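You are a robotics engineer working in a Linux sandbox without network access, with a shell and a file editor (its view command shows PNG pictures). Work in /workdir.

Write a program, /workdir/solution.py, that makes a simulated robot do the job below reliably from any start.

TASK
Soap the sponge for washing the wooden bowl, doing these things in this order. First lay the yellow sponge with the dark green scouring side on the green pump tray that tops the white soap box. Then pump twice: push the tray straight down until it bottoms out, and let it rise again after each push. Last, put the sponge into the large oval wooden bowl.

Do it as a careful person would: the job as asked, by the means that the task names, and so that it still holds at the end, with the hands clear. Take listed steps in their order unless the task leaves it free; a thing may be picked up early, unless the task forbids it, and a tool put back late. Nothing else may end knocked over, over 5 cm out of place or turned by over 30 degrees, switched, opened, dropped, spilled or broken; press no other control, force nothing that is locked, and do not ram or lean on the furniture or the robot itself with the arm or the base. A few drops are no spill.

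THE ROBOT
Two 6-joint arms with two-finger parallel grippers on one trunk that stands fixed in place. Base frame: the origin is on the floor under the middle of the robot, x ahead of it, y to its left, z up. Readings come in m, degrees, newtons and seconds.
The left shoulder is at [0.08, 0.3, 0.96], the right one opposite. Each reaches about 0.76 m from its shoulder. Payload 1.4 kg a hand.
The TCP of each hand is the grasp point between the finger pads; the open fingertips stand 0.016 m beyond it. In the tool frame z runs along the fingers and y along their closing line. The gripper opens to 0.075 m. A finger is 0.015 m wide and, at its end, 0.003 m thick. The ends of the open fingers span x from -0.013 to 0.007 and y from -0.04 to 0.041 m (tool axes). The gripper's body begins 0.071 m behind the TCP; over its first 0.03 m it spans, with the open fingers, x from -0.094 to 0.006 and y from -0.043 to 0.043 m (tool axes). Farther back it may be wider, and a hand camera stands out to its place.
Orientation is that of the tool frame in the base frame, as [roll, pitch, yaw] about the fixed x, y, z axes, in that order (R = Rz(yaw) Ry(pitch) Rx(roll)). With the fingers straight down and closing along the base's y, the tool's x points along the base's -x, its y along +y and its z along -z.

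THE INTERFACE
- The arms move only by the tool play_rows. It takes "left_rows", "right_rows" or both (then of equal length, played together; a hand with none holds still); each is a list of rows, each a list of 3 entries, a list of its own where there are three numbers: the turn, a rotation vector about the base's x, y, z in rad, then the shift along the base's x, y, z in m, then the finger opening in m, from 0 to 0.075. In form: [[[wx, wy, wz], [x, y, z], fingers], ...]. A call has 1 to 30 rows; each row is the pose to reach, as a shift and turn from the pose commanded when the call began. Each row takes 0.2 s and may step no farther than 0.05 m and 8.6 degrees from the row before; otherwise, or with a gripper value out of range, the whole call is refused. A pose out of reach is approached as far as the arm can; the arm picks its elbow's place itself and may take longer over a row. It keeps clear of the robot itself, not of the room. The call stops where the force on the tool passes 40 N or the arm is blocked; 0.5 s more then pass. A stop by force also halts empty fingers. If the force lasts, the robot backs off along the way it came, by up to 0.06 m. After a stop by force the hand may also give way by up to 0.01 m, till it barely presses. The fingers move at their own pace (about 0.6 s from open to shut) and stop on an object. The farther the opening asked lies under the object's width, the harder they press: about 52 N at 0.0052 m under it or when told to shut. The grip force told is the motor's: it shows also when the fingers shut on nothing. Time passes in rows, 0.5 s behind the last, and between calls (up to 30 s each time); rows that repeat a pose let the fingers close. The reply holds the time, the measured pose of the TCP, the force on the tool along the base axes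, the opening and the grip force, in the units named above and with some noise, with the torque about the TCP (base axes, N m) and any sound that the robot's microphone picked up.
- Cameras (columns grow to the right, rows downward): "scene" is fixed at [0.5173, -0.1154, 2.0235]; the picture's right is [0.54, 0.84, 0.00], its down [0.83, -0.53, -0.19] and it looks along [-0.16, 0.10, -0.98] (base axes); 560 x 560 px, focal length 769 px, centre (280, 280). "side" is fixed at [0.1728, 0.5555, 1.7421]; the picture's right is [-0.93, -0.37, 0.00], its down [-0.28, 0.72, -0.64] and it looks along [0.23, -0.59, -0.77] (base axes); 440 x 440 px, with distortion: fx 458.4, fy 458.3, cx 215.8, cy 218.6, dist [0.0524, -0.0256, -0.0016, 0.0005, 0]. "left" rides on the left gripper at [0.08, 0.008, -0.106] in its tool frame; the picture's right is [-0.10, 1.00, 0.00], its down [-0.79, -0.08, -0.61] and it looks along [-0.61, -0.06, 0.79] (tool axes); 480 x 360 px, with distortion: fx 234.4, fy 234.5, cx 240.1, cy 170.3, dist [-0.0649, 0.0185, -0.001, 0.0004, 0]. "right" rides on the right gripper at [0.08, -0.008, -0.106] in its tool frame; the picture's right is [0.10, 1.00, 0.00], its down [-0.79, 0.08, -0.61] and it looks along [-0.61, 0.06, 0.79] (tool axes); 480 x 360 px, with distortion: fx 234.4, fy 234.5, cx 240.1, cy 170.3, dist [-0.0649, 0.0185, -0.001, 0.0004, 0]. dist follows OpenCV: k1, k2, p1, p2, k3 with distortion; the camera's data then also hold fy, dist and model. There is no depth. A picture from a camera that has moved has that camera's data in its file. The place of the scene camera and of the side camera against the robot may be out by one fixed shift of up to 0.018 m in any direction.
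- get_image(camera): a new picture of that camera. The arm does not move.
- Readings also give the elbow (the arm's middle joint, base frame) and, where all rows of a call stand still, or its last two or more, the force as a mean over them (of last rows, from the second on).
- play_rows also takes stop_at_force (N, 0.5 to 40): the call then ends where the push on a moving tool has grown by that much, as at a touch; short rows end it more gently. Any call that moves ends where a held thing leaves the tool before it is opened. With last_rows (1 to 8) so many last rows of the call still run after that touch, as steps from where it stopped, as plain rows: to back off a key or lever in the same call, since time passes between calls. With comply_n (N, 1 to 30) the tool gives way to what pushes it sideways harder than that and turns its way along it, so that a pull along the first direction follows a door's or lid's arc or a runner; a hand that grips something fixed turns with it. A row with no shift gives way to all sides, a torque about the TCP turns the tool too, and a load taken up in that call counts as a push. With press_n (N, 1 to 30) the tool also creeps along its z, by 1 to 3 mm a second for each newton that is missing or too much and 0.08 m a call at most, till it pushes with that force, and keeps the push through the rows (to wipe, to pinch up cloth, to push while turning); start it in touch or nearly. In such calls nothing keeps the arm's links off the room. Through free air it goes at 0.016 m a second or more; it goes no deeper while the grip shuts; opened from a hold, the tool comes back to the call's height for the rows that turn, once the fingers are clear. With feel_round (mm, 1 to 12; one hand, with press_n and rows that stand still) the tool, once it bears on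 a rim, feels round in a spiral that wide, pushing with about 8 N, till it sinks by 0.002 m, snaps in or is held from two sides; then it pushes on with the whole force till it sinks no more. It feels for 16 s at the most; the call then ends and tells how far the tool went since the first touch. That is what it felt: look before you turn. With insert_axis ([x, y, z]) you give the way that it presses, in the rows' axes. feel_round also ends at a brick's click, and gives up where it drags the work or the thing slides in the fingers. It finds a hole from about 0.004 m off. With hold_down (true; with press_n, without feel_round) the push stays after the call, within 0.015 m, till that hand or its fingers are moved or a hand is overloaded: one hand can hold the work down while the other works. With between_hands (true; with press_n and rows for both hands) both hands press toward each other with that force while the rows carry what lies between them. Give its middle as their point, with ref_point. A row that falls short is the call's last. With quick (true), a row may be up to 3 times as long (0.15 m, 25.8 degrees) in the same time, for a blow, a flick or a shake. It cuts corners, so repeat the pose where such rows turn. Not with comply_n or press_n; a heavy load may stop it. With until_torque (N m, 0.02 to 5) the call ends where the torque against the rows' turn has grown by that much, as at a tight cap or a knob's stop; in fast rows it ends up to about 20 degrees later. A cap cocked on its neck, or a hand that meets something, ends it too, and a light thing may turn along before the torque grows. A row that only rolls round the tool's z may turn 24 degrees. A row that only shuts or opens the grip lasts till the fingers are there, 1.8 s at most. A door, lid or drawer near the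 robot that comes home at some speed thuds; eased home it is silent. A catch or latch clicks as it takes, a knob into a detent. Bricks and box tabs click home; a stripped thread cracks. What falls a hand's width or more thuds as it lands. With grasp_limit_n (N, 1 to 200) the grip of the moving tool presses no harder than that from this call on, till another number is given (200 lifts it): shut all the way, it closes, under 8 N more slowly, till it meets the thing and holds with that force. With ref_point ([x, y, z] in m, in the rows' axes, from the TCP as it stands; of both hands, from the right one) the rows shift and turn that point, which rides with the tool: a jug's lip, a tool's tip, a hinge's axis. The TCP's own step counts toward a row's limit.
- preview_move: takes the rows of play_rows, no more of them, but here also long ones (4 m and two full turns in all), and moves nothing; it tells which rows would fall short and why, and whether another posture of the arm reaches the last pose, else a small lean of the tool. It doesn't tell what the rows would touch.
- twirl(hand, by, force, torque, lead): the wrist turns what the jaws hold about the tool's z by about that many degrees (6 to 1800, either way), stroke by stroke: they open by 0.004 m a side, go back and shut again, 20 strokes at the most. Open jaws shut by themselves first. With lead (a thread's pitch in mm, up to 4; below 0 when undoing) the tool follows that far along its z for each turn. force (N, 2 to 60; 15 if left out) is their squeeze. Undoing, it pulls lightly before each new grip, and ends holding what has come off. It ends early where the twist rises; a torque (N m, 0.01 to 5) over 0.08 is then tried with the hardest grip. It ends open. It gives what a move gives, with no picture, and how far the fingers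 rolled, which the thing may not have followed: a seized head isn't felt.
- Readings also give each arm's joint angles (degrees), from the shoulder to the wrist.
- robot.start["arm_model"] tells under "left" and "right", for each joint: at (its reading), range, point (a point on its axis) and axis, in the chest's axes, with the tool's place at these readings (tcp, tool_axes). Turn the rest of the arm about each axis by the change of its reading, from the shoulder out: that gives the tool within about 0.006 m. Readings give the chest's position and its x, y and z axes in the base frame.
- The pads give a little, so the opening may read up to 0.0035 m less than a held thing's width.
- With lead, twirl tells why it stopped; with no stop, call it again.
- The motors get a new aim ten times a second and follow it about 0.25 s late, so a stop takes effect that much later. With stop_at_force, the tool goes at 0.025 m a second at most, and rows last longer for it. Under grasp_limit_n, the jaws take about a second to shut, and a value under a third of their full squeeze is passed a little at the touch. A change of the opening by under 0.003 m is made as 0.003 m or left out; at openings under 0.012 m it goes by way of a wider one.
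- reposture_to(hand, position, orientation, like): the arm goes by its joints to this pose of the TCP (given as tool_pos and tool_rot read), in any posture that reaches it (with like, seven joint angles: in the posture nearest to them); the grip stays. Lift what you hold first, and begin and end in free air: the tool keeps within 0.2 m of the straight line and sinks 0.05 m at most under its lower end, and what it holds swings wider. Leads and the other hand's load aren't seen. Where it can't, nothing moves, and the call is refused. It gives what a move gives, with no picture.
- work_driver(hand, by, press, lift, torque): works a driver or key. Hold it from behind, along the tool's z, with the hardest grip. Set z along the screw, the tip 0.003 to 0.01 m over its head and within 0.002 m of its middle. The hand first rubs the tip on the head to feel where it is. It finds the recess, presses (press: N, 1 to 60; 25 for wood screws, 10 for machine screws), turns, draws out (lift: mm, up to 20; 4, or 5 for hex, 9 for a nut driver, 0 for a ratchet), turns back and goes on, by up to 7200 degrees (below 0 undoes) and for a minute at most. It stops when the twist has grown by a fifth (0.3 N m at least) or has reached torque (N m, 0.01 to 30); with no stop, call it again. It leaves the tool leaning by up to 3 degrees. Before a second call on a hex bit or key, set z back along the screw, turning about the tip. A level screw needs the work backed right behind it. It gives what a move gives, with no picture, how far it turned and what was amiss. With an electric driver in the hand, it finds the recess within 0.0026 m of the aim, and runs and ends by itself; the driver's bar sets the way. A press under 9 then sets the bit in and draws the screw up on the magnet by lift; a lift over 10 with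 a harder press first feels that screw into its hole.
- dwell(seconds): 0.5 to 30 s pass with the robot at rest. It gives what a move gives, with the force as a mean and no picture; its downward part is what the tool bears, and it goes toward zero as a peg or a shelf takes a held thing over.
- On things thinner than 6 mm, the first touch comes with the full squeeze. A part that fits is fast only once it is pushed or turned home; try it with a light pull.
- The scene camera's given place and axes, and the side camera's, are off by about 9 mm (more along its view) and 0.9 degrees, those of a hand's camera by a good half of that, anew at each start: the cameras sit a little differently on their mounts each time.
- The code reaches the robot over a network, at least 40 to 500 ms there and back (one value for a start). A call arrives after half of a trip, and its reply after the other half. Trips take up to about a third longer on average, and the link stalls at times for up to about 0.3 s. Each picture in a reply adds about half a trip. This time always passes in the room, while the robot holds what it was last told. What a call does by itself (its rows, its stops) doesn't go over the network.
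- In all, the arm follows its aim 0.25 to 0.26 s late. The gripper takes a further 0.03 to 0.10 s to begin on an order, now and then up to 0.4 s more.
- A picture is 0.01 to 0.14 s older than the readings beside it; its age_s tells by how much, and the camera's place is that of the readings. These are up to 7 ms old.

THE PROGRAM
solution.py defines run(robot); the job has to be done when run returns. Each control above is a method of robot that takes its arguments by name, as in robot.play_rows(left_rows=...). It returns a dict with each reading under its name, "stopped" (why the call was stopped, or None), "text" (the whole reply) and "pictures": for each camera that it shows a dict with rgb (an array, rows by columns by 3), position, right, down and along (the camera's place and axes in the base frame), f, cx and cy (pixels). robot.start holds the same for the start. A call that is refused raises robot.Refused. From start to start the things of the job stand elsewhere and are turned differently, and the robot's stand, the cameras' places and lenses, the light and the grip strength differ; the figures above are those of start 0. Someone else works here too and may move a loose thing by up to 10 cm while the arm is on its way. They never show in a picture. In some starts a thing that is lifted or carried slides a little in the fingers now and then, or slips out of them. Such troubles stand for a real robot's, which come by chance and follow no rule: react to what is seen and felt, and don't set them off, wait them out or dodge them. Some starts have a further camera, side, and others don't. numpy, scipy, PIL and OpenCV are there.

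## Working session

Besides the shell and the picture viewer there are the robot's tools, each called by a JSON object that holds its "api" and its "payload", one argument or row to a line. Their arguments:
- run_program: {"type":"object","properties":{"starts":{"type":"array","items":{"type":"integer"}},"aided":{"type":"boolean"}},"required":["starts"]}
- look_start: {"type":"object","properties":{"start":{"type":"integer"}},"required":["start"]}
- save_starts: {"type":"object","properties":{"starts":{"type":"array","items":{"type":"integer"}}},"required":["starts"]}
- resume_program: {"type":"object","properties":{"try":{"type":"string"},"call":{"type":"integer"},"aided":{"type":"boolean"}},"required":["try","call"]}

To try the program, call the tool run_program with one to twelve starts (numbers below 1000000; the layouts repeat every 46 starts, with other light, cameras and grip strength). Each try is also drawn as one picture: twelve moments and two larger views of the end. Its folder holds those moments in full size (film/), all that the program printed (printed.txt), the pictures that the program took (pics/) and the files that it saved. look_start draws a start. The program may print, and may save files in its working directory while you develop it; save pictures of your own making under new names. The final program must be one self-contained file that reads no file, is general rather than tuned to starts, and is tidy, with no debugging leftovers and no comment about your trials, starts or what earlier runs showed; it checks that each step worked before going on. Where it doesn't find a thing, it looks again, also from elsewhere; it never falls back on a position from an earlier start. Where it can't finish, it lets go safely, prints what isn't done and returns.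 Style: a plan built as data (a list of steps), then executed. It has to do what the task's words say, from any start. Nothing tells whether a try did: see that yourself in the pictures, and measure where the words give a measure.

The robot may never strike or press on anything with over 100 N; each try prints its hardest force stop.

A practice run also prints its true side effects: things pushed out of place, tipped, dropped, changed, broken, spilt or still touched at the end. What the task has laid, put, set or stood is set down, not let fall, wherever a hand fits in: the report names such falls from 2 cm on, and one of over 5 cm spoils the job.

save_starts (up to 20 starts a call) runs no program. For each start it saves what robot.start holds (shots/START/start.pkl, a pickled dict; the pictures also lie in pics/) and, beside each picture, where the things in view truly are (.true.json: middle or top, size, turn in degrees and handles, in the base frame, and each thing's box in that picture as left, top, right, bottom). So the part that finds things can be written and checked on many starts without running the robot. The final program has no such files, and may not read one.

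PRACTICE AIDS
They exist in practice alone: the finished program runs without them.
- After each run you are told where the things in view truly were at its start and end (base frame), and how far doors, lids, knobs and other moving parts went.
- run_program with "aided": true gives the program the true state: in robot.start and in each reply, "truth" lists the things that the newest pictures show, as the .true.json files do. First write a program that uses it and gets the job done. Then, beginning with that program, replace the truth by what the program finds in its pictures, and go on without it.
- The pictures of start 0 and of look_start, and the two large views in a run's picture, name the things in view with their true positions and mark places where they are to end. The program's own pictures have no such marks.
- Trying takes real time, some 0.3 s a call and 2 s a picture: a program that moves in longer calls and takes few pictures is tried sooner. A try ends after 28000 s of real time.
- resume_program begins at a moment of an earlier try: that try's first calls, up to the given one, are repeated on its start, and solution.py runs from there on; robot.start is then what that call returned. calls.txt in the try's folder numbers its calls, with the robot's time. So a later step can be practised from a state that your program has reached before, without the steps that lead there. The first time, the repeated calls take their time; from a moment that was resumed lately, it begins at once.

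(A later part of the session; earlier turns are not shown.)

```bash
cd /workdir && cat k_plan.py
```

```text
# ---------------------------------------------------------------- choosing poses
HOVER = 0.06
TILTS = np.radians(np.arange(-60, 61, 10))
SLANTS, SLANT_COST = np.radians([0, -10, 10, -20, 20]), 12.0
TRAY_FACE = np.column_stack(grid(np.linspace(-0.5, 0.5, 5) * TRAY[0], np.linspace(-0.5, 0.5, 4) * TRAY[1], BOX[2]))


def shortfall(margin, ample):
    """0 where a margin is ample, 1 where none is left."""
    return np.maximum(1 - margin / ample, 0) ** 2


def cheapest(options):
    return min(options, key=lambda option: option[0])


def strain(room, hand, tool, gap, held=None, touching=False):
    """Cost of tool poses: infinite out of reach or in collision, higher near either."""
    q, slack = room.joints_for(hand, tool)
    cost = np.full(slack.shape, np.inf)
    near = (slack > np.radians(3)) & (q[..., 2] > LEAST_ELBOW + np.radians(1))
    free = room.clearance(hand, q[near], gap, held)[1]
    tips, rest = free[:, :4].min(1), free[:, 4:].min(1)
    value = (shortfall(np.degrees(slack[near]), 12) + shortfall(np.degrees(q[near][:, 2]) - 32, 18)
             + 2 * shortfall(rest, 0.015))
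    cost[near] = np.where((rest > 0) & (touching | (tips > 0)), value, np.inf)
    return cost


def way_out(tool, sponge):
    """Direction in which the open hand leaves the sponge: up and back along its length."""
    length = sponge.rot[..., 0]
    lean = np.sum(tool.rot[..., 2] * length, -1, keepdims=True)
    way = sponge.rot[..., 2] - 0.6 * lean * length
    return way / np.linalg.norm(way, axis=-1, keepdims=True)


def over(sponge, grasp, height):
    """The tool's pose for a grasp, drawn back so far along its way out."""
    tool = sponge @ grasp
    return tool.shifted(height * way_out(tool, sponge))


def grasp_poses(heading, tilt, roll, back):
    """The fingertips reach equally deep at any tilt, and are centred at any roll."""
    rot = tool_axes(heading, tilt, roll)
    height = 0.011 * np.cos(tilt) - 0.005 + 0.03 * np.abs(np.sin(roll))
    return Pose(np.column_stack([-back * np.cos(heading), -0.014 * rot[:, 1, 2], height]), rot)


def sees_end_only(grasp):
    """Whether the hand's camera hangs so low in a grasp that it is level with the sponge."""
    return grasp.rot[..., 2, 0] < -0.8


def grasp_set():
    """Tool poses in the sponge's frame that close across its width, their costs, and the holds that they come to."""
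    rolls, backs = np.radians([-12, -6, 0, 6, 12]), [-0.026, -0.013, 0.0, 0.013, 0.026]
    heading, tilt, roll, back = grid([0, np.pi], TILTS, rolls, backs)
    grasps = grasp_poses(heading, tilt, roll, back)
    cost = ((np.degrees(roll) / 4.5) ** 2 + (back / 0.022) ** 2 + ((np.degrees(tilt) - 10) / 50) ** 2
            + 3.5 * sees_end_only(grasps))
    kinds, kind_of = np.unique([tilt, back], axis=1, return_inverse=True)
    holds = grasp_poses(0 * kinds[0], kinds[0], 0 * kinds[0], kinds[1]).inverted()
    return grasps, cost, holds, kind_of


GRASPS, GRASP_COST, HOLDS, HOLD_OF = grasp_set()


def access(room, hand, sponge, grasps=GRASPS, hover=HOVER):
    """Cost of coming to the sponge (one pose or many) with each grasp and leaving it again."""
    sponge = Pose(sponge.pos[..., None, :], sponge.rot[..., None, :, :])
    return strain(room, hand, sponge @ grasps, OPEN) + 0.5 * strain(room, hand, over(sponge, grasps, hover), OPEN)


def aslant(cost):
    """Costs of laying the sponge down with each grasp, from those of access: one end of it may come down first."""
    slant = np.abs(TILTS[:, None] - TILTS)
    extra = np.where(slant < SLANTS.max() + 0.01, SLANT_COST * slant, np.inf)
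    by_tilt = cost.reshape(len(cost), 2, 1, len(TILTS), len(GRASP_COST) // (2 * len(TILTS)))
    return np.min(by_tilt + extra[..., None], -2).reshape(cost.shape)


def laying(room, arm, seats, seat_cost):
    """The best of these seats for the sponge in an arm's hand, and the sponge's pose for letting go there; or None."""
    poses = seats[:, None] @ Pose(np.abs(SLANTS)[:, None] * SPONGE[0] / 4 * UP, turn(1, SLANTS))
    cost = access(room, arm.hand, poses, arm.held.inverted()[None], hover=0.02)[..., 0]
    cost += SLANT_COST * np.abs(SLANTS) + seat_cost[:, None]
    if np.isinf(cost.min(initial=np.inf)):
        return None
    seat, slant = np.unravel_index(cost.argmin(), cost.shape)
    print("seat", seat, np.degrees(SLANTS[slant]).round(), cost.min().round(1)) #DBG
    return seats[seat], poses[seat, slant]


def tray_seats(room):
    """Poses of the sponge on the tray, with the cost of lying askew."""
    skew = np.radians([0, -12, 12, -25, 25, -45, 45, -68, 68, 90])
    skew = np.concatenate([skew, skew + np.pi])
    seat = room.box.pos + UP * (BOX[2] + SPONGE[2] / 2)
    return Pose(np.tile(seat, (len(skew), 1)), turn(2, room.box.yaw + skew)), 9 * np.abs(np.sin(skew))


def worktop_seats(room):
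    """Poses of the sponge on free worktop."""
    x, y = grid(np.arange(0.34, 0.62, 0.04), np.arange(-0.25, 0.2, 0.06))
    places = np.column_stack([x, y, np.full(len(x), WORKTOP + SPONGE[2] / 2)])
    places = places[room.is_free(places, 0.075)]
    index, yaw = grid(np.arange(len(places)), np.radians(np.arange(0, 360, 30)))
    return Pose(places[index], turn(2, yaw))


def hangs(sponge):
    """1 where the sponge hangs by its end, 0 where it is more nearly level."""
    return np.clip((np.abs(sponge.rot[..., 2, 0]) - 0.8) / 0.08, 0, 1)


def bowl_settling(sponge):
    """How far the sponge's middle sinks when let go at these poses (in the bowl's frame), and how far it rolls."""
    azimuth = np.arctan2(sponge.rot[..., 1, 0], sponge.rot[..., 0, 0])
    along, across = grid([-1.0, 1.0], [-1.0, 1.0])
    corners = np.column_stack([along, across, -np.ones(4)]) * (SPONGE / 2 - [0.003, 0.003, 0])
    pitch = roll = 0 * azimuth
    for _ in range(6):
        rot = turn(2, azimuth) @ turn(1, pitch) @ turn(0, roll)
        points = Pose(sponge.pos * [1, 1, 0], rot).carry(corners)
        rise = np.interp(bowl_reach(points), *BOWL_INSIDE) - points[..., 2]
        pitch, roll = pitch - 0.5 * rise @ along / (2 * SPONGE[0]), roll + 0.5 * rise @ across / (2 * SPONGE[1])
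    normal, reach = rot[..., 2], bowl_reach(sponge.pos)
    misfit = np.degrees(np.arccos(np.minimum(np.abs(np.sum(normal * sponge.rot[..., 2], -1)), 1)))
    slope = np.degrees(np.arccos(normal[..., 2]))
    tumbles = np.clip(np.max([(misfit - 20) / 30, (slope - 38) / 15, (reach - 0.6) / 0.1, hangs(sponge)], 0), 0, 1)
    stands = np.clip((np.abs(sponge.rot[..., 2, 0]) - 0.94) / 0.04, 0, 1) * np.clip((0.5 - reach) / 0.2, 0, 1)
    floor = BOWL_INSIDE[1][0] + SPONGE[2] / 2 + 0.003 + 0.012 * stands
    drop = sponge.pos[..., 2] - (rise.mean(-1) * (1 - tumbles) + floor * tumbles)
    return drop, np.sum(normal * sponge.rot[..., 1], -1) * (1 - hangs(sponge))


def bowl_cost(room, tool, held):
    """Cost of letting go at these tool poses. The opening fingers need room at the rim, and a sponge that rolls
    as it settles may wedge between them."""
    def from_wall(pose, balls):
        return (bowl_distance(pose.carry(balls[:, :3])) - balls[:, 3]).min(-1)

    hand = room.bowl.inverted() @ tool
    sponge = hand @ held
    drop, roll = bowl_settling(sponge)
    reach, finger_under = bowl_reach(sponge.pos), tool.rot[..., 2, 1]
    cost = (400 * np.maximum(drop - 0.006, 0) + 200 * np.maximum(sponge.pos[..., 2] - 0.045, 0)
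            + 1500 * np.maximum(-from_wall(sponge, sponge_balls()), 0)
            + 3 * shortfall(from_wall(hand, hand_balls(OPEN)[4:10]), 0.015)
            + 30 * roll ** 2 + 14 * finger_under ** 2 + 4 * reach ** 2)
    return np.where(reach < 0.8, cost, np.inf)


def bowl_release(room, hand, holds, breed=12):
    """For each hold (the sponge's pose in the tool), the best tool pose to let go in the bowl, and its cost."""
    def tools(spec):
        pos = room.bowl.carry(spec[..., :3])
        return Pose(pos, tool_axes(heading_of(pos - arm_base(hand)) + spec[..., 3], spec[..., 4], 0.0, spec[..., 5]))

    rng = np.random.default_rng(0)
    span = np.array([0.15, 0.10, 0.05, 0.4, 0.7, 2.0])
    spec = rng.uniform(-1, 1, (60000, 6)) * span + [0, 0, 0.078, 0, 0.8, 0]
    spec = spec[bowl_reach(spec) < 0.85]
    spec = spec[np.argsort(~np.isfinite(strain(room, hand, tools(spec), OPEN)), kind="stable")[:40 * breed]]
    spec = np.tile(spec, (len(holds.pos), 1, 1))
    for scale in 0.2 * 0.72 ** np.arange(9):
        cost = strain(room, hand, tools(spec), OPEN) + bowl_cost(room, tools(spec), holds[:, None])
        best = np.take_along_axis(spec, np.argsort(cost)[:, :10, None], 1)
        fresh = np.repeat(best, breed, 1)
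        spec = np.concatenate([best, fresh + rng.normal(0, scale, fresh.shape) * span], 1)
        if np.isinf(cost).all():
            break
    return tools(best[:, 0]), cost.min(1)


def bowl_exit(room, hand, tool):
    """The shift by which the open hand leaves the sponge in the bowl: back and up, but not along its closing line."""
    lift = np.array([0.3, 0.6, 1.0, 1.5, 2.5])
    ways = lift[:, None] * (UP - tool.rot[:, 1] * tool.rot[2, 1]) - tool.rot[:, 2]
    ways *= 0.07 / np.linalg.norm(ways, axis=1, keepdims=True)
    places = tool.pos + np.array([0.2, 0.5, 1.0])[:, None, None] * ways
    cost = strain(room, hand, Pose(places, np.broadcast_to(tool.rot, places.shape + (3,))), OPEN, touching=True)
    return ways[np.argmin(np.minimum(cost, 10).sum(0) + 0.5 * np.log(lift) ** 2)]


def press(room, hand, now):
    """Cost, hand and tool pose for pushing on the sponge's middle with shut fingertips, as upright as may be."""
    top = room.sponge.pos + UP * SPONGE[2] / 2
    tilt, spin = grid(np.radians(np.arange(0, 66, 5)), np.radians(np.arange(-90, 91, 15)))
    rot = tool_axes(heading_of(top - arm_base(hand)), tilt, 0.0, spin)
    tools = Pose(top - 0.016 * rot[..., 2], rot)
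    cost = (strain(room, hand, tools.shifted(-0.02 * UP), SHUT, touching=True)
            + strain(room, hand, tools.shifted(0.04 * UP), SHUT)
            + 6 * (1 - np.cos(tilt)) + 0.5 * angle_between(rot, now.rot) + 3 * np.linalg.norm(now.pos - top))
    return cost.min(), hand, tools[cost.argmin()]


def sweep(room, hand, quarter):
    """Cost, hand, tool pose in the sponge's frame, and pull for shifting the sponge by one of its four sides."""
    sponge = room.sponge
    side = turn(2, sponge.yaw + quarter * np.pi / 2)[:, 0]
    out, top = np.abs(np.array([side, UP]) @ sponge.rot) @ SPONGE / 2
    tilt, veer, spin = np.radians(grid(np.arange(10, 66, 5), np.arange(-45, 46, 15), np.arange(-90, 91, 30)))
    rot = tool_axes(heading_of(sponge.pos - arm_base(hand)) + veer, tilt, 0.0, spin)
    behind = out + 0.008 + 0.012 * np.maximum(rot[..., 2] @ side, 0) / np.cos(tilt)
    tools = Pose(sponge.pos + behind[:, None] * side + (top - 0.012) * UP - 0.016 * rot[..., 2], rot)
    bearing, length = grid(np.radians([-30, -15, 0, 15, 30]), [0.06, 0.09, 0.12])
    pulls = -length[:, None] * (turn(2, bearing) @ side)
    ends = Pose(sponge.pos + pulls, np.tile(turn(2, sponge.yaw), (len(pulls), 1, 1)))
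    onward = np.min([access(room, taker, ends) + GRASP_COST for taker in HANDS], (0, 2))
    clear = room.is_free(ends.pos, 0.05) & (room.room_at(sponge.pos + pulls / 2) > 0.03)
    outcome = np.where(clear, np.minimum(onward, 20) + 8 * bearing ** 2 - 20 * length + 100 * out, np.inf)
    way = np.array([sum(strain(room, hand, tools.shifted(share * pull), SHUT) for share in (0, 0.5, 1))
                    for pull in pulls])
    cost = way + outcome[:, None] + strain(room, hand, tools.shifted(0.026 * UP), SHUT) + veer ** 2 + 4 * tilt
    pull, tool = np.unravel_index(cost.argmin(), cost.shape)
    return cost.min(), hand, sponge.inverted() @ tools[tool], pulls[pull]


def vantage(room, hand, near, held, mount, points, reach, steep):
    """A tool pose not far from near, in which the hand's camera looks down on the points past fingers and sponge,
    and the share of the points that it sees."""
    shift = RANDOM.uniform([-1, -1, 0.3], [1, 1, 1.2], (20000, 3)) * reach
    swing = RANDOM.normal(0, 2 * reach, (20000, 3)) * RANDOM.uniform(0, 1, (20000, 1))
    tools = Pose(near.pos + shift, spin_of(swing) @ near.rot)
    cameras = tools @ mount
    rays = points - cameras.pos[:, None]
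    rays /= np.linalg.norm(rays, axis=-1, keepdims=True)
    local = rays @ cameras.rot
    seen = np.all(np.abs(local[..., :2]) < [0.92, 0.64] * local[..., 2:], -1)
    centres, radii = arm_balls(mount.inverted(), np.zeros((5, 3)), OPEN if held is None else PINCH, held)
    for centre, radius in zip(centres, radii + 0.01):
        if centre[2] > 1.2 * radius:
            seen &= local @ centre < np.sqrt(centre @ centre - radius ** 2)
    grazing = np.maximum(rays[..., 2].mean(1) + steep, 0)
    past_edge = np.maximum(room.front - tools.pos[:, 0], 0)
    cost = (strain(room, hand, tools, OPEN, held) + 15 * (1 - seen.mean(1)) + 15 * grazing + 60 * past_edge
            + (2 * np.linalg.norm(shift, axis=1) + 0.4 * np.linalg.norm(swing, axis=1)) / reach)
    if np.isinf(cost.min()):
        raise Setback(f"the {hand} arm has no place to look from")
    return tools[cost.argmin()], seen[cost.argmin()].mean()
```

```bash
cd /workdir && cat k_eyes.py k_move.py
```

```text
def looks_pale(sighting):
    """Whether a sighting has the colour of the soaped sponge or of the tray, where the picture is not burnt out."""
    view = sighting.view
    whole = sighting.silhouette & ~view.hidden
    red, green = view.rgb[..., 0], view.rgb[..., 1]
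    pale = view.coloured(80, 175, 0.15, 0.35) & (red > 0.55 * green) & (red > 0.28 * view.white)
    burnt = (green > 0.95) & (view.sat <= 0.15)
    return np.sum(whole & pale) > max(0.7 * np.sum(whole & ~burnt), 0.35 * np.sum(whole))


def shows_hole(sighting):
    """Whether a sighting has a dot in it, like the soap hole in the bare tray."""
    view = sighting.view
    radius = int(0.006 * view.focal[0] / max(view.depth(sighting.pose.pos), 0.05)) + 1
    ring = cv2.circle(np.zeros((2 * radius + 1,) * 2, np.uint8), (radius, radius), radius, 1)
    red = np.log(view.rgb[..., 0] + 0.01)
    inner = cv2.erode((sighting.silhouette & view.coloured(80, 175, 0.15, 0.15)).astype(np.uint8), ring) > 0
    return np.any(inner & (np.maximum(cv2.erode(red, ring) - red, red - cv2.dilate(red, ring)) > 0.37))


def coincide(sighting, other):
    """Whether two sightings show the same patch of one picture."""
    if sighting.view is not other.view:
        return False
    patch, other_patch = sighting.silhouette, other.silhouette
    return np.sum(patch & other_patch) > 0.5 * np.sum(patch | other_patch)


def stance_of(pose):
    """A pose without its place and turn on the worktop."""
    return Pose(pose.pos * UP, turn(2, -pose.yaw) @ pose.rot)


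def at_rest(pose, stances):
    """A pose with the height and slant of the stance that it comes nearest to."""
    way = min(stances, key=lambda way: (not alike(stance_of(pose), way), abs(way.pos[2] - pose.pos[2])))
    return Pose(pose.pos * [1, 1, 0], turn(2, pose.yaw)) @ way


class Eyes:
    """Takes pictures and keeps the room up to date from them."""

    def __init__(self, link, arms, room):
        self.link, self.arms, self.room = link, arms, room
        pictures = link.state["pictures"]
        self.fixed = [camera for camera in pictures if camera not in HANDS]
        self.mount = {hand: arms[hand].reading.inverted() @ camera_pose(pictures[hand]) for hand in HANDS}
        self.mount_score = {hand: -20 * np.sum(MOUNT_SHIFTS ** 2, 1) for hand in HANDS}
        self.soaped = False

    def view(self, camera):
        """A new picture, with the pixels marked that the arms and a carried sponge cover."""
        picture = self.link.picture(camera)
        if camera in HANDS:
            pose = camera_pose(picture).shifted(-SAG * UP)
            view = View(picture, pose, pose @ self.mount[camera].inverted())
            if self.arms[camera]["finger_gap"] > OPEN - 0.002:
                self.mount_score[camera] += np.maximum(fingertip_fit(view), 0) ** 2
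            view.pos = view.pos + view.tool.rot @ MOUNT_SHIFTS[self.mount_score[camera].argmax()]
        else:
            view = View(picture, camera_pose(picture))
        for hand, arm in self.arms.items():
            tool = view.tool if hand == camera else arm.tool
            centres, radii = arm_balls(tool, forward(hand, arm.joints)[2], arm["finger_gap"])
            view.hidden |= view.covered_by(centres, radii + (0.002 if hand == camera else 0.015))
            if arm.held is not None and view.depth(tool.pos) > 0.08:
                view.carried |= view.silhouette((tool @ arm.held).carry(slab(SPONGE + 0.008)))
        view.hidden |= view.carried
        return view

    def sightings(self, views, thing, stances, near=None):
        """The soaped sponge has nearly the tray's colour, so it is looked for only if no dry one shows clearly."""
        found = (s for view in views for s in sightings_in(view, thing, stances, near=near))
        if thing != "sponge":
            return list(found)
        found = [] if self.soaped else [s for s in found if not looks_pale(s)]
        if all(s.merit < 0.6 for s in found):
            soaped = (s for view in views for s in soaped_sightings_in(view, stances, near))
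            found += [s for s in soaped if looks_pale(s) and not shows_hole(s)]
        return found

    def take_in(self, groups, views, doubt=STANDING):
        """Work out the things' poses and the hands' misreadings from agreeing sightings."""
        guesses = {thing: group[0].pose for thing, group in groups.items()}
        poses, skews, _ = adjust(sum(groups.values(), []), guesses, doubt)
        for thing, pose in poses.items():
            known = getattr(self.room, thing)
            half_turns = 0 if known is None else np.round((known.yaw - pose.yaw) / np.pi)
            setattr(self.room, thing, Pose(pose.pos, pose.rot @ turn(2, np.pi * half_turns)))
        for hand in HANDS:
            skew = skews.get(id(views.get(hand)))
            if skew is not None:
                shift = (skew @ views[hand].tool).pos - views[hand].tool.pos
                self.room.misread[hand] = Pose(shift + SAG * UP, skew.rot)
        if "sponge" in groups:
            self.soaped = self.soaped or any(s.merit > 0.6 and looks_pale(s) for s in groups["sponge"])
        self.link.robot.saw(self, groups, views) #DBG

    def find_sponge(self, views, box, bare_tray):
        """Agreeing sightings of the sponge, at the height of what it rests on. Once handled, it may rest in any way."""
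        def possible(pose):
            return box is None or not afloat(pose, box, 0.03)

        untouched = self.room.sponge is None or self.room.box is None
        stances = SPONGE_STANCES[:1] if untouched else SPONGE_STANCES
        group = agreeing([s for s in self.sightings(views, "sponge", stances)
                          if possible(s.pose) and not any(coincide(s, tray) for tray in bare_tray)])
        if group and not untouched:
            free = adjust(group, {"sponge": group[0].pose}, STANDING + [0, 0, 0.05, 0, 0, 0])[0]["sponge"]
            ways = [way for way in stances if abs(way.rot[2, 2] - free.rot[2, 2]) < 0.15]
            rests = filter(possible, [free.shifted((way.pos - free.pos) * UP) for way in ways])
            group[0].pose = min(rests, key=lambda rest: abs(rest.pos[2] - free.pos[2]), default=group[0].pose)
        return group

    def survey(self, with_sponge):
        """Look for the things anywhere on the worktop with all cameras; tells which were not found."""
        room = self.room
        views = {camera: self.view(camera) for camera in self.fixed + list(HANDS)}
        groups = {thing: agreeing(self.sightings(views.values(), thing, [ON_WORKTOP])) for thing in ("box", "bowl")}
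        box = next((s.pose for s in groups["box"] if s.merit > 0.5), None)
        if with_sponge:
            bare_tray = groups["box"] if any(map(shows_hole, groups["box"])) else []
            groups["sponge"] = self.find_sponge(views.values(), box, bare_tray)
        covered = box is None and any(s.pose.pos[2] > WORKTOP + BOX[2] for s in groups.get("sponge", [])[:1])
        if covered:
            del groups["box"]
        found = {thing: group for thing, group in groups.items() if group}
        if found:
            self.take_in(found, views)
        for thing in found:
            setattr(room, thing, at_rest(getattr(room, thing), SPONGE_STANCES if thing == "sponge" else [ON_WORKTOP]))
        if covered and room.sponge.rot[2, 2] > 0.5 and not room.sponge_on_tray():
            room.box = room.box.shifted((room.sponge.pos - room.box.pos) * [1, 1, 0])
        if np.isinf(room.front) and room.box is not None and room.sponge is not None:
            nearest, room.left = min(room.box.pos[0], room.sponge.pos[0]), max(room.box.pos[1], room.sponge.pos[1])
            edge = np.fmax.reduce([front_edge(views[camera], nearest) for camera in self.fixed])
            room.front = np.fmin(nearest, edge + 0.06)
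        return set(groups) - set(found)

    def close_up(self, thing, *cameras):
        """Look for a thing about where it was last seen; tells how far from there it lies."""
        known = getattr(self.room, thing)
        views = {camera: self.view(camera) for camera in cameras}
        group = agreeing(self.sightings(views.values(), thing, [stance_of(known)], known))
        if not group:
            self.link.robot.saw(self, {}, views) #DBG
            raise Setback(f"the {thing} is not to be seen where it was")
        first, doubt = group[0], STANDING
        turned = (first.pose.yaw - known.yaw + np.pi / 2) % np.pi - np.pi / 2
        if abs(turned) < 0.3 and np.linalg.norm(first.pose.pos - known.pos) < 0.03:
            first.pose, doubt = Pose(first.pose.pos, turn(2, -turned) @ first.pose.rot), np.append(STANDING[:5], 0.06)
        self.take_in({thing: group}, views, doubt)
        pose = getattr(self.room, thing)
        setattr(self.room, thing, at_rest(pose, [stance_of(known)]))
        return np.linalg.norm((pose.pos - known.pos)[:2])

    def glance(self, thing, hand):
        """The small shift at which a hand's camera sees the thing, or None if it is not about where it should be."""
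        view, tool = self.view(hand), self.arms[hand].tool
        expected = view.tool @ tool.inverted() @ getattr(self.room, thing)
        shift, overlap = nudge(view, SHOWN_BY[thing][-1], self.soaped, expected)
        self.link.robot.glanced(self, hand, thing, view, shift, overlap) #DBG
        return shift if overlap > (0.75 if thing == "box" else 0.45) else None

    def sees_sponge_caught(self, hand):
        """Whether there is green at the open fingertips that is neither the tray nor the sponge where it should lie."""
        view = self.view(hand)
        seen = view.tool @ self.arms[hand].tool.inverted()
        green = opened(view.coloured(80, 175, 0.2, 0.1) & ~view.hidden, 5) > 0
        green &= view.covered_by(view.tool.carry(np.array([[0, -0.02, 0.016], [0, 0.02, 0.016]])), [0.035, 0.035])
        green &= ~view.silhouette((seen @ self.room.sponge).carry(slab(SPONGE + 0.024)))
        green &= ~view.silhouette((seen @ self.room.box).carry(slab(TRAY + 0.024, BOX[2] - TRAY[2] / 2)))
        print("  caught", green.sum()) #DBG
        return green.sum() > 130

    def bowl_has_stayed(self):
        """Whether the fixed cameras still see the bowl where it was."""
        known = self.room.bowl
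        try:
            if self.close_up("bowl", *self.fixed) < 0.025:
                self.room.bowl = known
                return True
        except Setback:
            pass
        return False

    def sees_sponge_in_bowl(self, hand):
        """Whether a camera sees some square centimetres of the sponge's green through the bowl's opening."""
        rim = self.room.bowl.carry(SHAPES["bowl"][SHAPES["bowl"][:, 2] > BOWL[2] - 0.001])
        for camera in [hand] + self.fixed:
            view = self.view(camera)
            green = opened(view.silhouette(rim) & view.coloured(70, 175, 0.2, 0.2) & ~view.hidden, 3)
            print("  in bowl", camera, (1e4 * green.sum() * (view.depth(self.room.bowl.pos) / view.focal[0]) ** 2).round(1)) #DBG
            if green.sum() * (view.depth(self.room.bowl.pos) / view.focal[0]) ** 2 > 6e-4:
                return True
        return False


# ---------------------------------------------------------------- moving
def eased(count):
    """Shares of the way for so many rows, gentle at both ends."""
    t = np.arange(1, count + 1) / count
    return t - np.sin(2 * np.pi * t) / (2 * np.pi) * 0.8


def route(room, hand, start, goal, gap, held):
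    """Dense joint path from start to goal, bent to keep clear of all; a held sponge stays low over the worktop."""
    rng = np.random.default_rng(0)
    t = np.linspace(0, 1, 33)[:, None]
    bumps = np.stack([np.sin(np.pi * t), np.sin(2 * np.pi * t), np.sin(np.pi * t) ** 0.5])[..., 0]
    spread = np.array([0.5, 0.25, 0.25])[:, None] * [0.3, 0.5, 0.5, 0.5, 0.4, 0.6]

    def paths(weights):
        return start + (goal - start) * t + bumps.T @ weights

    def rate(q):
        centres, free = room.clearance(hand, q, gap, held, with_sponge=held is None)
        allowed = np.minimum(np.minimum(free[:, :1] + 0.25 * t, free[:, -1:] + 0.25 * (1 - t)), 0.035)
        short = np.maximum(allowed - free, 0).max(2)
        past = np.maximum(np.maximum(JOINT_LOW + 0.03 - q, q - JOINT_HIGH + 0.03), 0)[:, 1:-1].sum((1, 2))
        straight = np.maximum(np.minimum(0.6, q[:, [0, -1], 2].min(1))[:, None] - q[..., 2], 0).sum(1)
        length = np.linalg.norm(np.diff(centres, axis=1), axis=-1).mean(2).sum(1)
        x, _, z = np.moveaxis(centres[:, :, 0], -1, 0)
        astray = np.maximum(z - z[:, [0, -1]].max(), 0) + 2 * np.maximum(x[:, [0, -1]].min() - x, 0)
        cost = length + 3 * astray.mean(1) * (held is not None) + 600 * (short ** 2).sum(1) + 5 * past + straight
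        return cost, (np.minimum(allowed, 0) - free).max((1, 2))

    best = np.zeros((3, 6))
    for scale in (1.0, 0.5, 0.3, 0.2, 0.12, 0.07):
        weights = best + np.concatenate([np.zeros((1, 3, 6)), rng.normal(0, scale, (90, 3, 6)) * spread])
        cost, depth = rate(paths(weights))
        best = weights[cost.argmin()]
    if depth[cost.argmin()] > 0.008:
        raise Setback(f"no clear way for the {hand} arm")
    return paths(best)


class Arm:
    """One arm's controls, in terms of the hand's true pose as far as it is known."""

    def __init__(self, link, room, hand):
        self.link, self.room, self.hand = link, room, hand
        self.gap = OPEN
        self.held = None
        self.ordered = Pose(np.zeros(3), np.eye(3))  # the sum of all orders, of which the soft joints keep back some

    def __getitem__(self, reading):
        return np.array(self.link.state[f"{self.hand}_{reading}"], float)

    @property
    def reading(self):
        return Pose(self["tool_pos"], Rotation.from_euler("xyz", self["tool_rot"], degrees=True).as_matrix())

    @property
    def tool(self):
        return self.room.as_true(self.hand, self.reading)

    @property
    def joints(self):
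        angles = np.radians(np.delete(self["joint angles"], 2) - [0, 0, 0, 0, 90, 0])
        return angles * [-SIDE[self.hand], 1, 1, 1, -SIDE[self.hand], -SIDE[self.hand]]

    def play(self, readings, gap=None, rest=0):
        """Lead the hand through poses as the motors read them, a row each; tells why it was stopped, if it was."""
        self.gap = self.gap if gap is None else gap
        origin = self.reading
        order = list(range(len(readings.pos))) + [-1] * rest
        for first in range(0, len(order), 30):
            part = readings[order[first:first + 30]]
            turns = Rotation.from_matrix(part.rot @ origin.rot.T).as_rotvec()
            rows = [[w.tolist(), (p - origin.pos).tolist(), float(self.gap)] for w, p in zip(turns, part.pos)]
            stopped = self.link.play(self.hand, rows)
            if stopped:
                return stopped
            self.ordered = self.ordered.changed(origin, part[-1])
            origin = part[-1]
        return None

    def reaches(self, tool):
        q, slack = self.room.joints_for(self.hand, tool)
        return (slack > 0) & (q[..., 2] > LEAST_ELBOW)

    def straight(self, goal, step, rest=0):
        """Go straight to a pose as the motors read it."""
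        now = self.reading
        shift, swing = goal.pos - now.pos, Rotation.from_matrix(goal.rot @ now.rot.T).as_rotvec()
        share = eased(int(max(np.linalg.norm(shift) / step, np.linalg.norm(swing) / 0.06)) + 1)[:, None]
        return self.play(Pose(now.pos + share * shift, spin_of(share * swing) @ now.rot), rest=rest)

    def line(self, goal, step=0.01, rest=0):
        """Go straight to a pose, or to one a little nearer the shoulder if it lies too far out."""
        nearer = np.arange(0, 0.05, 0.002)[:, None] * level_unit(arm_base(self.hand) - goal.pos)
        goal = goal.shifted(nearer[self.reaches(goal.shifted(nearer)).argmax()])
        return self.straight(self.room.as_read(self.hand, goal), step, rest)

    def retrace(self, ordered):
        """Take back what has been ordered since, so that a pressing arm unbends along the way it came."""
        self.straight(self.reading.changed(self.ordered, ordered), 0.012)

    def settle(self, goal, within, tries=3):
        """Take up what the soft joints have left short."""
        for _ in range(tries):
            tool = self.tool
            if np.linalg.norm(goal.pos - tool.pos) < within and angle_between(goal.rot, tool.rot) < 0.03 + 3 * within:
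                break
            self.check(self.line(goal, 0.005))

    def move(self, goal, within=0.002):
        self.check(self.line(goal, 0.008))
        self.settle(goal, within)

    def sink(self, goal, within=0.003):
        """Come down to a pose, or to where the hand rests below it; tells how much of the order is left unspent."""
        unspent = 0.0
        for _ in range(3):
            self.check(self.line(goal, 0.006))
            unspent += max(self.tool.pos[2] - goal.pos[2], 0)
            if self.tool.pos[2] < goal.pos[2] + within:
                break
        return unspent

    def set_on(self, goal):
        """Come down until the load is borne, and stop leaning on it."""
        unspent = self.sink(goal)
        self.check(self.line(self.tool.shifted(unspent * UP)))

    def follow(self, path, gap=None, step=0.025):
        """Play a joint path at a pace that keeps each row's shift and turn small."""
        pos, rot, _ = forward(self.hand, path)
        effort = np.max([np.linalg.norm(np.diff(pos, axis=0), axis=1) / step, angle_between(rot[1:], rot[:-1]) / 0.075,
                         np.abs(np.diff(path, axis=0)).max(1) / 0.085], 0)
        done = np.append(0, np.cumsum(effort + 1e-6))
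        marks = eased(int(done[-1]) + 2) * done[-1]
        q = np.column_stack([np.interp(marks, done, joint) for joint in path.T])
        return self.play(Pose(*forward(self.hand, q)[:2]), gap)

    def way_to(self, q):
        return route(self.room, self.hand, self.joints, q, OPEN if self.held is None else PINCH, self.held)

    def tool_at(self, q):
        return self.room.as_true(self.hand, Pose(*forward(self.hand, q)[:2]))

    def go(self, q, gap=None):
        """Travel to these joint angles, round whatever is in the way."""
        self.check(self.follow(self.way_to(q), gap))
        self.settle(self.tool_at(q), 0.008, 2)

    def grip(self, gap):
        self.play(self.reading[None], gap, rest=4)

    def holding(self):
        return self["grip_force"] > 2.5 and self["finger_gap"] > 0.015

    def check(self, stopped):
        """After a move: the sponge must still be held, and nothing must have stopped the arm."""
        if self.held is not None and not self.holding():
            self.held = None
            self.grip(OPEN)
            raise Setback("the sponge slipped out of the hand")
        if stopped:
            raise Setback(f"the {self.hand} arm was stopped: {stopped}")


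class Link:
    """The calls to the robot, and its latest readings."""

    def __init__(self, robot):
        self.robot = robot
        self.state = robot.start

    def play(self, hand, rows):
        try:
            self.state = self.robot.play_rows(**{f"{hand}_rows": rows})
        except self.robot.Refused as refusal:
            raise Setback(f"a move was refused: {refusal}") from refusal
        return self.state["stopped"]

    def picture(self, camera):
        return self.robot.get_image(camera=camera)["pictures"][camera]
```

```bash
cd /workdir && cat head.py k_world.py; cat dump.py devlog.py bowlrep.py
```

```text
"""Soap a sponge on the pump tray of a soap box, and put it into a wooden bowl.

The things are found by fitting their known shapes to outlines in the pictures, and are looked at again with a hand's
camera just before each touch. PLAN, at the end of the file, lists the steps with a check for each; after a setback
the worktop is surveyed anew and the step is taken up again. Lengths are in metres and angles in radians.
"""
import functools
import itertools
from dataclasses import dataclass, replace

import cv2
import numpy as np
from scipy import ndimage
from scipy.optimize import least_squares
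from scipy.spatial.transform import Rotation


class Setback(Exception):
    """A step did not go as planned; it may be tried again."""


# ---------------------------------------------------------------- the things and the room
WORKTOP = 0.91
SPONGE = np.array([0.09, 0.06, 0.032])
BOX = np.array([0.13, 0.09, 0.048])
TRAY = np.array([0.116, 0.076, 0.008])
BOWL = np.array([0.34, 0.233, 0.104])
# The bowl's wall: shares of the way from its middle to its rim, and the heights there.
BOWL_OUTSIDE = ([0.40, 0.52, 0.70, 0.82, 0.877, 0.935, 1.0], [0.0, 0.008, 0.02, 0.035, 0.055, 0.08, 0.104])
BOWL_INSIDE = ([0.0, 0.40, 0.52, 0.67, 0.77, 0.83, 0.89, 0.95], [0.010, 0.011, 0.016, 0.028, 0.042, 0.06, 0.082, 0.104])
# Two cross-sections of a finger in the tool frame: z, the span in x, and the thickness.
FINGER_END = ((0.016, (-0.0075, 0.003), 0.0025), (-0.016, (-0.04, 0.0015), 0.0093))
OPEN, TOUCH, PINCH, SHUT = 0.075, 0.046, 0.032, 0.0
SAG = 0.01  # a hand hangs about this much lower than its motors read
RANDOM = np.random.default_rng(0)


@dataclass
class Pose:
    pos: np.ndarray
    rot: np.ndarray

    @property
    def yaw(self):
        return float(np.arctan2(self.rot[1, 0], self.rot[0, 0]))

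    def __matmul__(self, other):
        return Pose(self.pos + apply(self.rot, other.pos), self.rot @ other.rot)

    def __getitem__(self, index):
        return Pose(self.pos[index], self.rot[index])

    def inverted(self):
        back = np.swapaxes(self.rot, -1, -2)
        return Pose(-apply(back, self.pos), back)

    def shifted(self, shift):
        return Pose(self.pos + shift, self.rot)

    def changed(self, before, after):
        """This pose with the shift and the turn that lead from before to after."""
        return Pose(self.pos + after.pos - before.pos, after.rot @ before.rot.T @ self.rot)

    def carry(self, points):
        """Points given in this frame, in the outer frame."""
        return self.pos[..., None, :] + points @ np.swapaxes(self.rot, -1, -2)

    def local(self, points):
        return (points - self.pos) @ self.rot


def grid(*axes):
    return [a.ravel() for a in np.meshgrid(*axes, indexing="ij")]


def level_unit(vec):
    return vec * [1, 1, 0] / np.hypot(vec[0], vec[1])


def heading_of(vec):
    return np.arctan2(vec[..., 1], vec[..., 0])


def angle_between(rot_a, rot_b):
    return np.arccos(np.clip((np.sum(rot_a * rot_b, (-1, -2)) - 1) / 2, -1, 1))


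def corner_distance(*overs):
    """Distance from the region in which all of these coordinates are negative."""
    over = np.stack(overs, -1)
    return np.linalg.norm(np.maximum(over, 0), axis=-1) + np.minimum(over.max(-1), 0)


def box_distance(points, half):
    return corner_distance(*np.moveaxis(np.abs(points) - half, -1, 0))


def afloat(sponge, box, margin=0.0):
    """Whether a sponge with this pose would lie at the tray's height but beside the box, which cannot be."""
    place = box.local(sponge.pos)
    return place[2] > BOX[2] and box_distance(place[:2], BOX[:2] / 2) > margin


def bowl_reach(points):
    """0 in the bowl's middle, 1 at its rim."""
    return np.hypot(points[..., 0] / BOWL[0], points[..., 1] / BOWL[1]) * 2


@functools.cache
def bowl_field(cell=0.0025):
    """Distance from the bowl's wall, on a grid over one quarter of it."""
    cells = np.moveaxis(np.indices((104, 84, 80)), 0, -1) * cell
    reach = bowl_reach(cells)
    solid = (reach <= 1) & (cells[..., 2] <= np.interp(reach, *BOWL_INSIDE))
    field = np.where(solid, 0.5 - ndimage.distance_transform_edt(solid), ndimage.distance_transform_edt(~solid) - 0.5)
    return field * cell, cell


def bowl_distance(points):
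    field, cell = bowl_field()
    folded = np.concatenate([np.abs(points[..., :2]), points[..., 2:]], -1)
    return ndimage.map_coordinates(field, np.moveaxis(folded, -1, 0) / cell, order=1, mode="nearest")


def hand_balls(gap):
    """Balls (x, y, z, radius) round the hand and its camera; the radii allow for the wrist's play."""
    finger = [(-0.002, 0.002, 0.011, 0.005), (-0.003, 0.003, 0.0, 0.009), (-0.006, 0.005, -0.016, 0.013),
              (-0.009, 0.008, -0.034, 0.018), (-0.013, 0.010, -0.055, 0.024)]
    balls = [(x, side * (gap / 2 + y), z, r) for x, y, z, r in finger for side in (-1, 1)]
    balls += [(x, y, -0.088, r) for x, r in ((-0.012, 0.027), (-0.045, 0.03), (-0.078, 0.03)) for y in (-0.03, 0.03)]
    balls += [(-0.044, 0, -0.125, 0.045), (0.012, 0, -0.122, 0.018), (0.036, 0, -0.119, 0.018),
              (0.06, 0, -0.116, 0.019), (0.085, 0, -0.113, 0.032)]
    return np.array(balls)


def sponge_balls():
    x, y = grid([-0.031, 0.0, 0.031], [-0.016, 0.016])
    return np.column_stack([x, y, 0 * x, np.full(len(x), SPONGE[2] / 2)])


def arm_balls(tool, links, gap, held=None):
    """Centres and radii of balls round the whole arm, with the sponge if held gives its pose in the tool."""
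    balls = hand_balls(gap)
    if held is not None:
        sponge = sponge_balls()
        balls = np.vstack([balls, np.column_stack([held.carry(sponge[:, :3]), sponge[:, 3]])])
    share = np.array([[0.5, 0.5, 0, 0, 0], [0, 1, 0, 0, 0], [0, 0.67, 0.33, 0, 0], [0, 0.33, 0.67, 0, 0],
                      [0, 0, 1, 0, 0], [0, 0, 0, 1, 0], [0, 0, 0, 0, 1]])
    centres = np.concatenate([tool.carry(balls[:, :3]), share @ links], -2)
    return centres, np.concatenate([balls[:, 3], [0.04, 0.05, 0.04, 0.04, 0.05, 0.045, 0.045]])


class Room:
    """What the cameras have shown. Box and bowl are posed at their foot, the sponge at its middle.
    front and left bound the part of the worktop that is known to bear things."""

    def __init__(self):
        self.sponge = self.box = self.bowl = None
        self.front, self.left = np.inf, -np.inf
        self.misread = {hand: Pose(SAG * UP, np.eye(3)) for hand in HANDS}

    def as_read(self, hand, tool):
        """What the motors read when the hand truly has this pose."""
        return Pose(tool.pos + self.misread[hand].pos, self.misread[hand].rot @ tool.rot)

    def as_true(self, hand, tool):
        return Pose(tool.pos - self.misread[hand].pos, self.misread[hand].rot.T @ tool.rot)

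    def joints_for(self, hand, tool):
        tool = self.as_read(hand, tool)
        return inverse(hand, tool.pos, tool.rot)

    def sponge_on_tray(self):
        place = self.box.local(self.sponge.pos) - (BOX[2] + SPONGE[2] / 2) * UP
        return np.all(np.abs(place) < [0.03, 0.022, 0.01])

    def from_box(self, points):
        return box_distance(self.box.local(points), BOX * [0.5, 0.5, 1])

    def room_at(self, places):
        """Distance of places on the worktop from the box and the bowl."""
        return np.minimum(self.from_box(places), bowl_distance(self.bowl.local(places + 0.08 * UP)))

    def is_free(self, places, radius):
        """Whether these places lie on known worktop, with so much room round them."""
        x, y = places[:, 0], places[:, 1]
        return (x >= self.front) & (y <= self.left) & (y > self.right_end() + 0.1) & (self.room_at(places) > radius)

    def right_end(self):
        """Tall furniture may stand beside the worktop: only as far as the bowl lies is the room known to be free."""
        if self.bowl is None:
            return -0.26
        return min(-0.26, self.bowl.pos[1] - np.hypot(*(self.bowl.rot[1, :2] * BOWL[:2] / 2)))

    def clearance(self, hand, q, gap, held=None, with_sponge=False):
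        """Centres of the arm's balls and their distance from worktop, things, furniture and the other arm."""
        pos, rot, links = forward(hand, q)
        centres, radii = arm_balls(self.as_true(hand, Pose(pos, rot)), links, gap, held)
        x, y, z = np.moveaxis(centres, -1, 0)
        gaps = [z - WORKTOP, corner_distance(0.28 - x, y - self.right_end()), corner_distance(0.5 - x, 1.39 - z),
                corner_distance(x - 0.24, y * SIDE[hand] + 0.22)]
        if self.box is not None:
            gaps.append(self.from_box(centres))
        if self.bowl is not None:
            gaps.append(bowl_distance(self.bowl.local(centres)))
            gaps.append(corner_distance(0.7 - x, self.bowl.pos[1] + 0.13 - y, z - WORKTOP - BOWL[2]))
        if with_sponge and self.sponge is not None:
            gaps.append(box_distance(self.sponge.local(centres), SPONGE / 2))
        return centres, np.min(gaps, 0) - radii
import pickle,sys,numpy as np
np.set_printoptions(precision=3,suppress=True,linewidth=220)
L=pickle.load(open(sys.argv[1]+'/log.pkl','rb'));a=int(sys.argv[2]);b=int(sys.argv[3]) if len(sys.argv)>3 else None
T={};n=0
for i,(name,k,r) in enumerate(L):
    if name not in('mark','start'): n+=1
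    for t in r.get('truth',[]): T[t['name']]=t
    if i not in range(len(L))[a:b]: continue
    tr=(T['sponge']['centre'],T.get('soap caddy tray',{}).get('now')) if 'sponge' in T else ''
    if name=='mark': print(i,'==',*k)
    elif name=='get_image': print(i,f'#{n}','pic',k['camera'])
    elif name=='play_rows':
        h='left' if 'left_rows' in k else 'right';rows=k[h+'_rows']
        print(i,f'#{n}',h[0],len(rows),np.array(rows[-1][1]),'->',np.array(r[h+'_tool_pos']),np.delete(r[h+'_joint angles'],2).round().astype(int),'F',r[h+'_wrist_force'],'g',r[h+'_finger_gap'],r[h+'_grip_force'],*tr,(r['stopped'] or '')[:70])


import pickle, traceback
np.set_printoptions(precision=3, suppress=True, linewidth=200)
_print=print;TRACE=[]
def print(*a):
    line=' '.join(map(str,a));TRACE.append(line)
    if __name__=='__main__' or (': ' in line and not line.startswith(' ')): _print(line)
class Logged:
    def __init__(s,robot):
        s._r=robot;s.start=robot.start;s.Refused=robot.Refused;s.log=[('start',{},robot.start)];s.T={};s.note(robot.start);s.n=0
    def note(s,rep):
        for t in rep.get('truth',[]): s.T[t['name']]=t
    def __getattr__(s,name):
        f=getattr(s._r,name)
        def call(**k):
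            rep=f(**k);s.log.append((name,k,rep));s.note(rep);s.n+=1;return rep
        return call
    def mark(s,*a): s.log.append(('mark',a,{}));print('==',len(s.log)-1,'#%d'%s.n,*a)
    def save(s):
        pickle.dump(s.log,open('log.pkl','wb'));open('trace.txt','w').write('\n'.join(TRACE)+'\n')
        tr=[t['now'] for _,_,r in s.log for t in r.get('truth',[]) if t['name']=='soap caddy tray'];peaks=[];m=0
        for v in tr+[0]:
            if v>0.0015: m=max(m,v)
            elif m: peaks.append(round(m*1000,1));m=0
        if tr: _print('tray peaks',peaks)
    def before(s,arm,goal):
        t=s.true('sponge')
        print('  %d before g%.1f off %s'%(len(s.log),arm['grip_force'],((arm.tool.pos-goal.pos)@t.rot*1000).round(1) if t else ''),t and t.pos)
    def tray(s): return s.T.get('soap caddy tray',{}).get('now')
    def true(s,name):
        T=s.T
        if name=='sponge':
            if 'sponge' not in T: return None
            c=np.array(T['sponge']['corners']);e=c[1]-c[0];f=c[2]-c[1];e=e if np.linalg.norm(e[:2])>np.linalg.norm(f[:2]) else f
            return Pose(np.array(T['sponge']['centre']),turn(2,np.arctan2(e[1],e[0])))
        t=T.get('washing-up soap caddy' if name=='box' else 'wooden dough bowl')
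        return t and Pose(np.array(t['centre'][:2]+[t['foot_top_z'][0]]),turn(2,np.radians(t['yaw'])))
    def saw(s,eyes,groups,views,found=()):
        o='  %d saw'%(len(s.log)-1);rec={}
        for n,g in groups.items():
            p=getattr(eyes.room,n);t=s.true(n)
            o+=' %s %s'%(n,'/'.join('%.2f'%x.merit for x in g))
            o+=' d%s %.0f°'%(((p.pos-t.pos)*1000).round().astype(int),(np.degrees(p.yaw-t.yaw)+90)%180-90) if t else ' %s %.0f°'%(p.pos,np.degrees(p.yaw))
            rec[n]=[(next(c for c,v in views.items() if v is x.view),x.merit,x.view.project(x.view.rim((x.skew@x.pose).carry(SHAPES[x.shape]))[0])) for x in g]
        hs=[h for h in HANDS if h in views]
        if len(hs)==1 and groups:
            m=eyes.room.misread[hs[0]];w=np.degrees(Rotation.from_matrix(m.rot).as_rotvec())
            o+=' mis z%.0f %s'%(m.pos[2]*1000,w.round().astype(int));rec['mis']=(hs[0],m.pos,w,eyes.arms[hs[0]].joints,{n:(getattr(eyes.room,n).pos,s.true(n) and s.true(n).pos) for n in groups})
        if not groups: o+=' NONE '+' '.join('%.2f'%x.merit for x in found[:5])
        print(o+(' S' if eyes.soaped else ''));s.log.append(('saw',rec,{}))
    def glanced(s,eyes,hand,thing,view,shift,fit):
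        p=(view.tool@eyes.arms[hand].tool.inverted()@getattr(eyes.room,thing)).shifted(shift)
        print('  %d glance %s %.2f %s'%(len(s.log)-1,thing,fit,(shift@getattr(eyes.room,thing).rot*1000).round().astype(int)))
        s.log.append(('saw',{thing:[(hand,fit,view.project(view.rim(p.carry(SHAPES[SHOWN_BY[thing][-1]]))[0]))]},{}))
    def hold(s,what,arm):
        t=s.true('sponge');o='  %d %s %s g%.1f %.0fmm'%(len(s.log),what,arm.hand[0],arm['grip_force'],1000*arm['finger_gap'])
        if t: o+=' true-believed %s top %.0f at %s'%(((t.pos-(arm.tool@arm.held).pos)*1000).round().astype(int),1000*(s.T['sponge']['top_z']-t.pos[2]),t.pos)
        print(o);s.get_image(camera=arm.hand)
_run=run
def run(robot):
    robot=Logged(robot)
    try: _run(robot)
    finally:
        robot.save()
import glob,pickle,sys,re,numpy as np
np.set_printoptions(precision=0,suppress=True)
for d in sorted(sum([glob.glob(f'runs/{p}') for p in sys.argv[1:]],[])):
    try: L=pickle.load(open(d+'/log.pkl','rb'));tr=open(d+'/trace.txt').read().split('\n')
    except Exception: continue
    def th(i,n):
        while True:
            t=[t for t in L[i][2].get('truth',[]) if t['name']==n]
            if t: return t[0]
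            i-=1
    ks=[k for k,l in enumerate(tr) if l.startswith('bowl [')]
    if not ks or 'truth' not in L[0][2]: continue
    k=ks[-1];rel=[l for l in tr[k:] if ' release ' in l]
    if not rel: continue
    i=int(rel[0].split()[0]);v=int([l for l in tr[:k] if ' vantage ' in l][-1].split()[0]);e=len(L)-1
    B='wooden dough bowl';b0,b1,b2=th(v,B),th(i,B),th(e,B);s1,s2=th(i,'sponge'),th(e,'sponge')
    mv=lambda a,b:'%2.0fmm %3.0f°'%(1000*np.linalg.norm(np.subtract(a['centre'],b['centre'])),(b['yaw']-a['yaw']+180)%360-180)
    m=re.match(r'bowl \[(.*?)\] drop (\S+) (\[.*?\]) .* (\[.*?\])$',tr[k])
    print(d[5:],rel[0].split()[2],'cost',m[1],'pred',m[2],'drop %.0f'%(1000*(s1['centre'][2]-s2['centre'][2])),'endz %.0f top %.0f'%(1000*s2['centre'][2]-910,1000*s2['top_z']-910),'| bowl in',mv(b0,b1),'out',mv(b1,b2),m[3],m[4])
```

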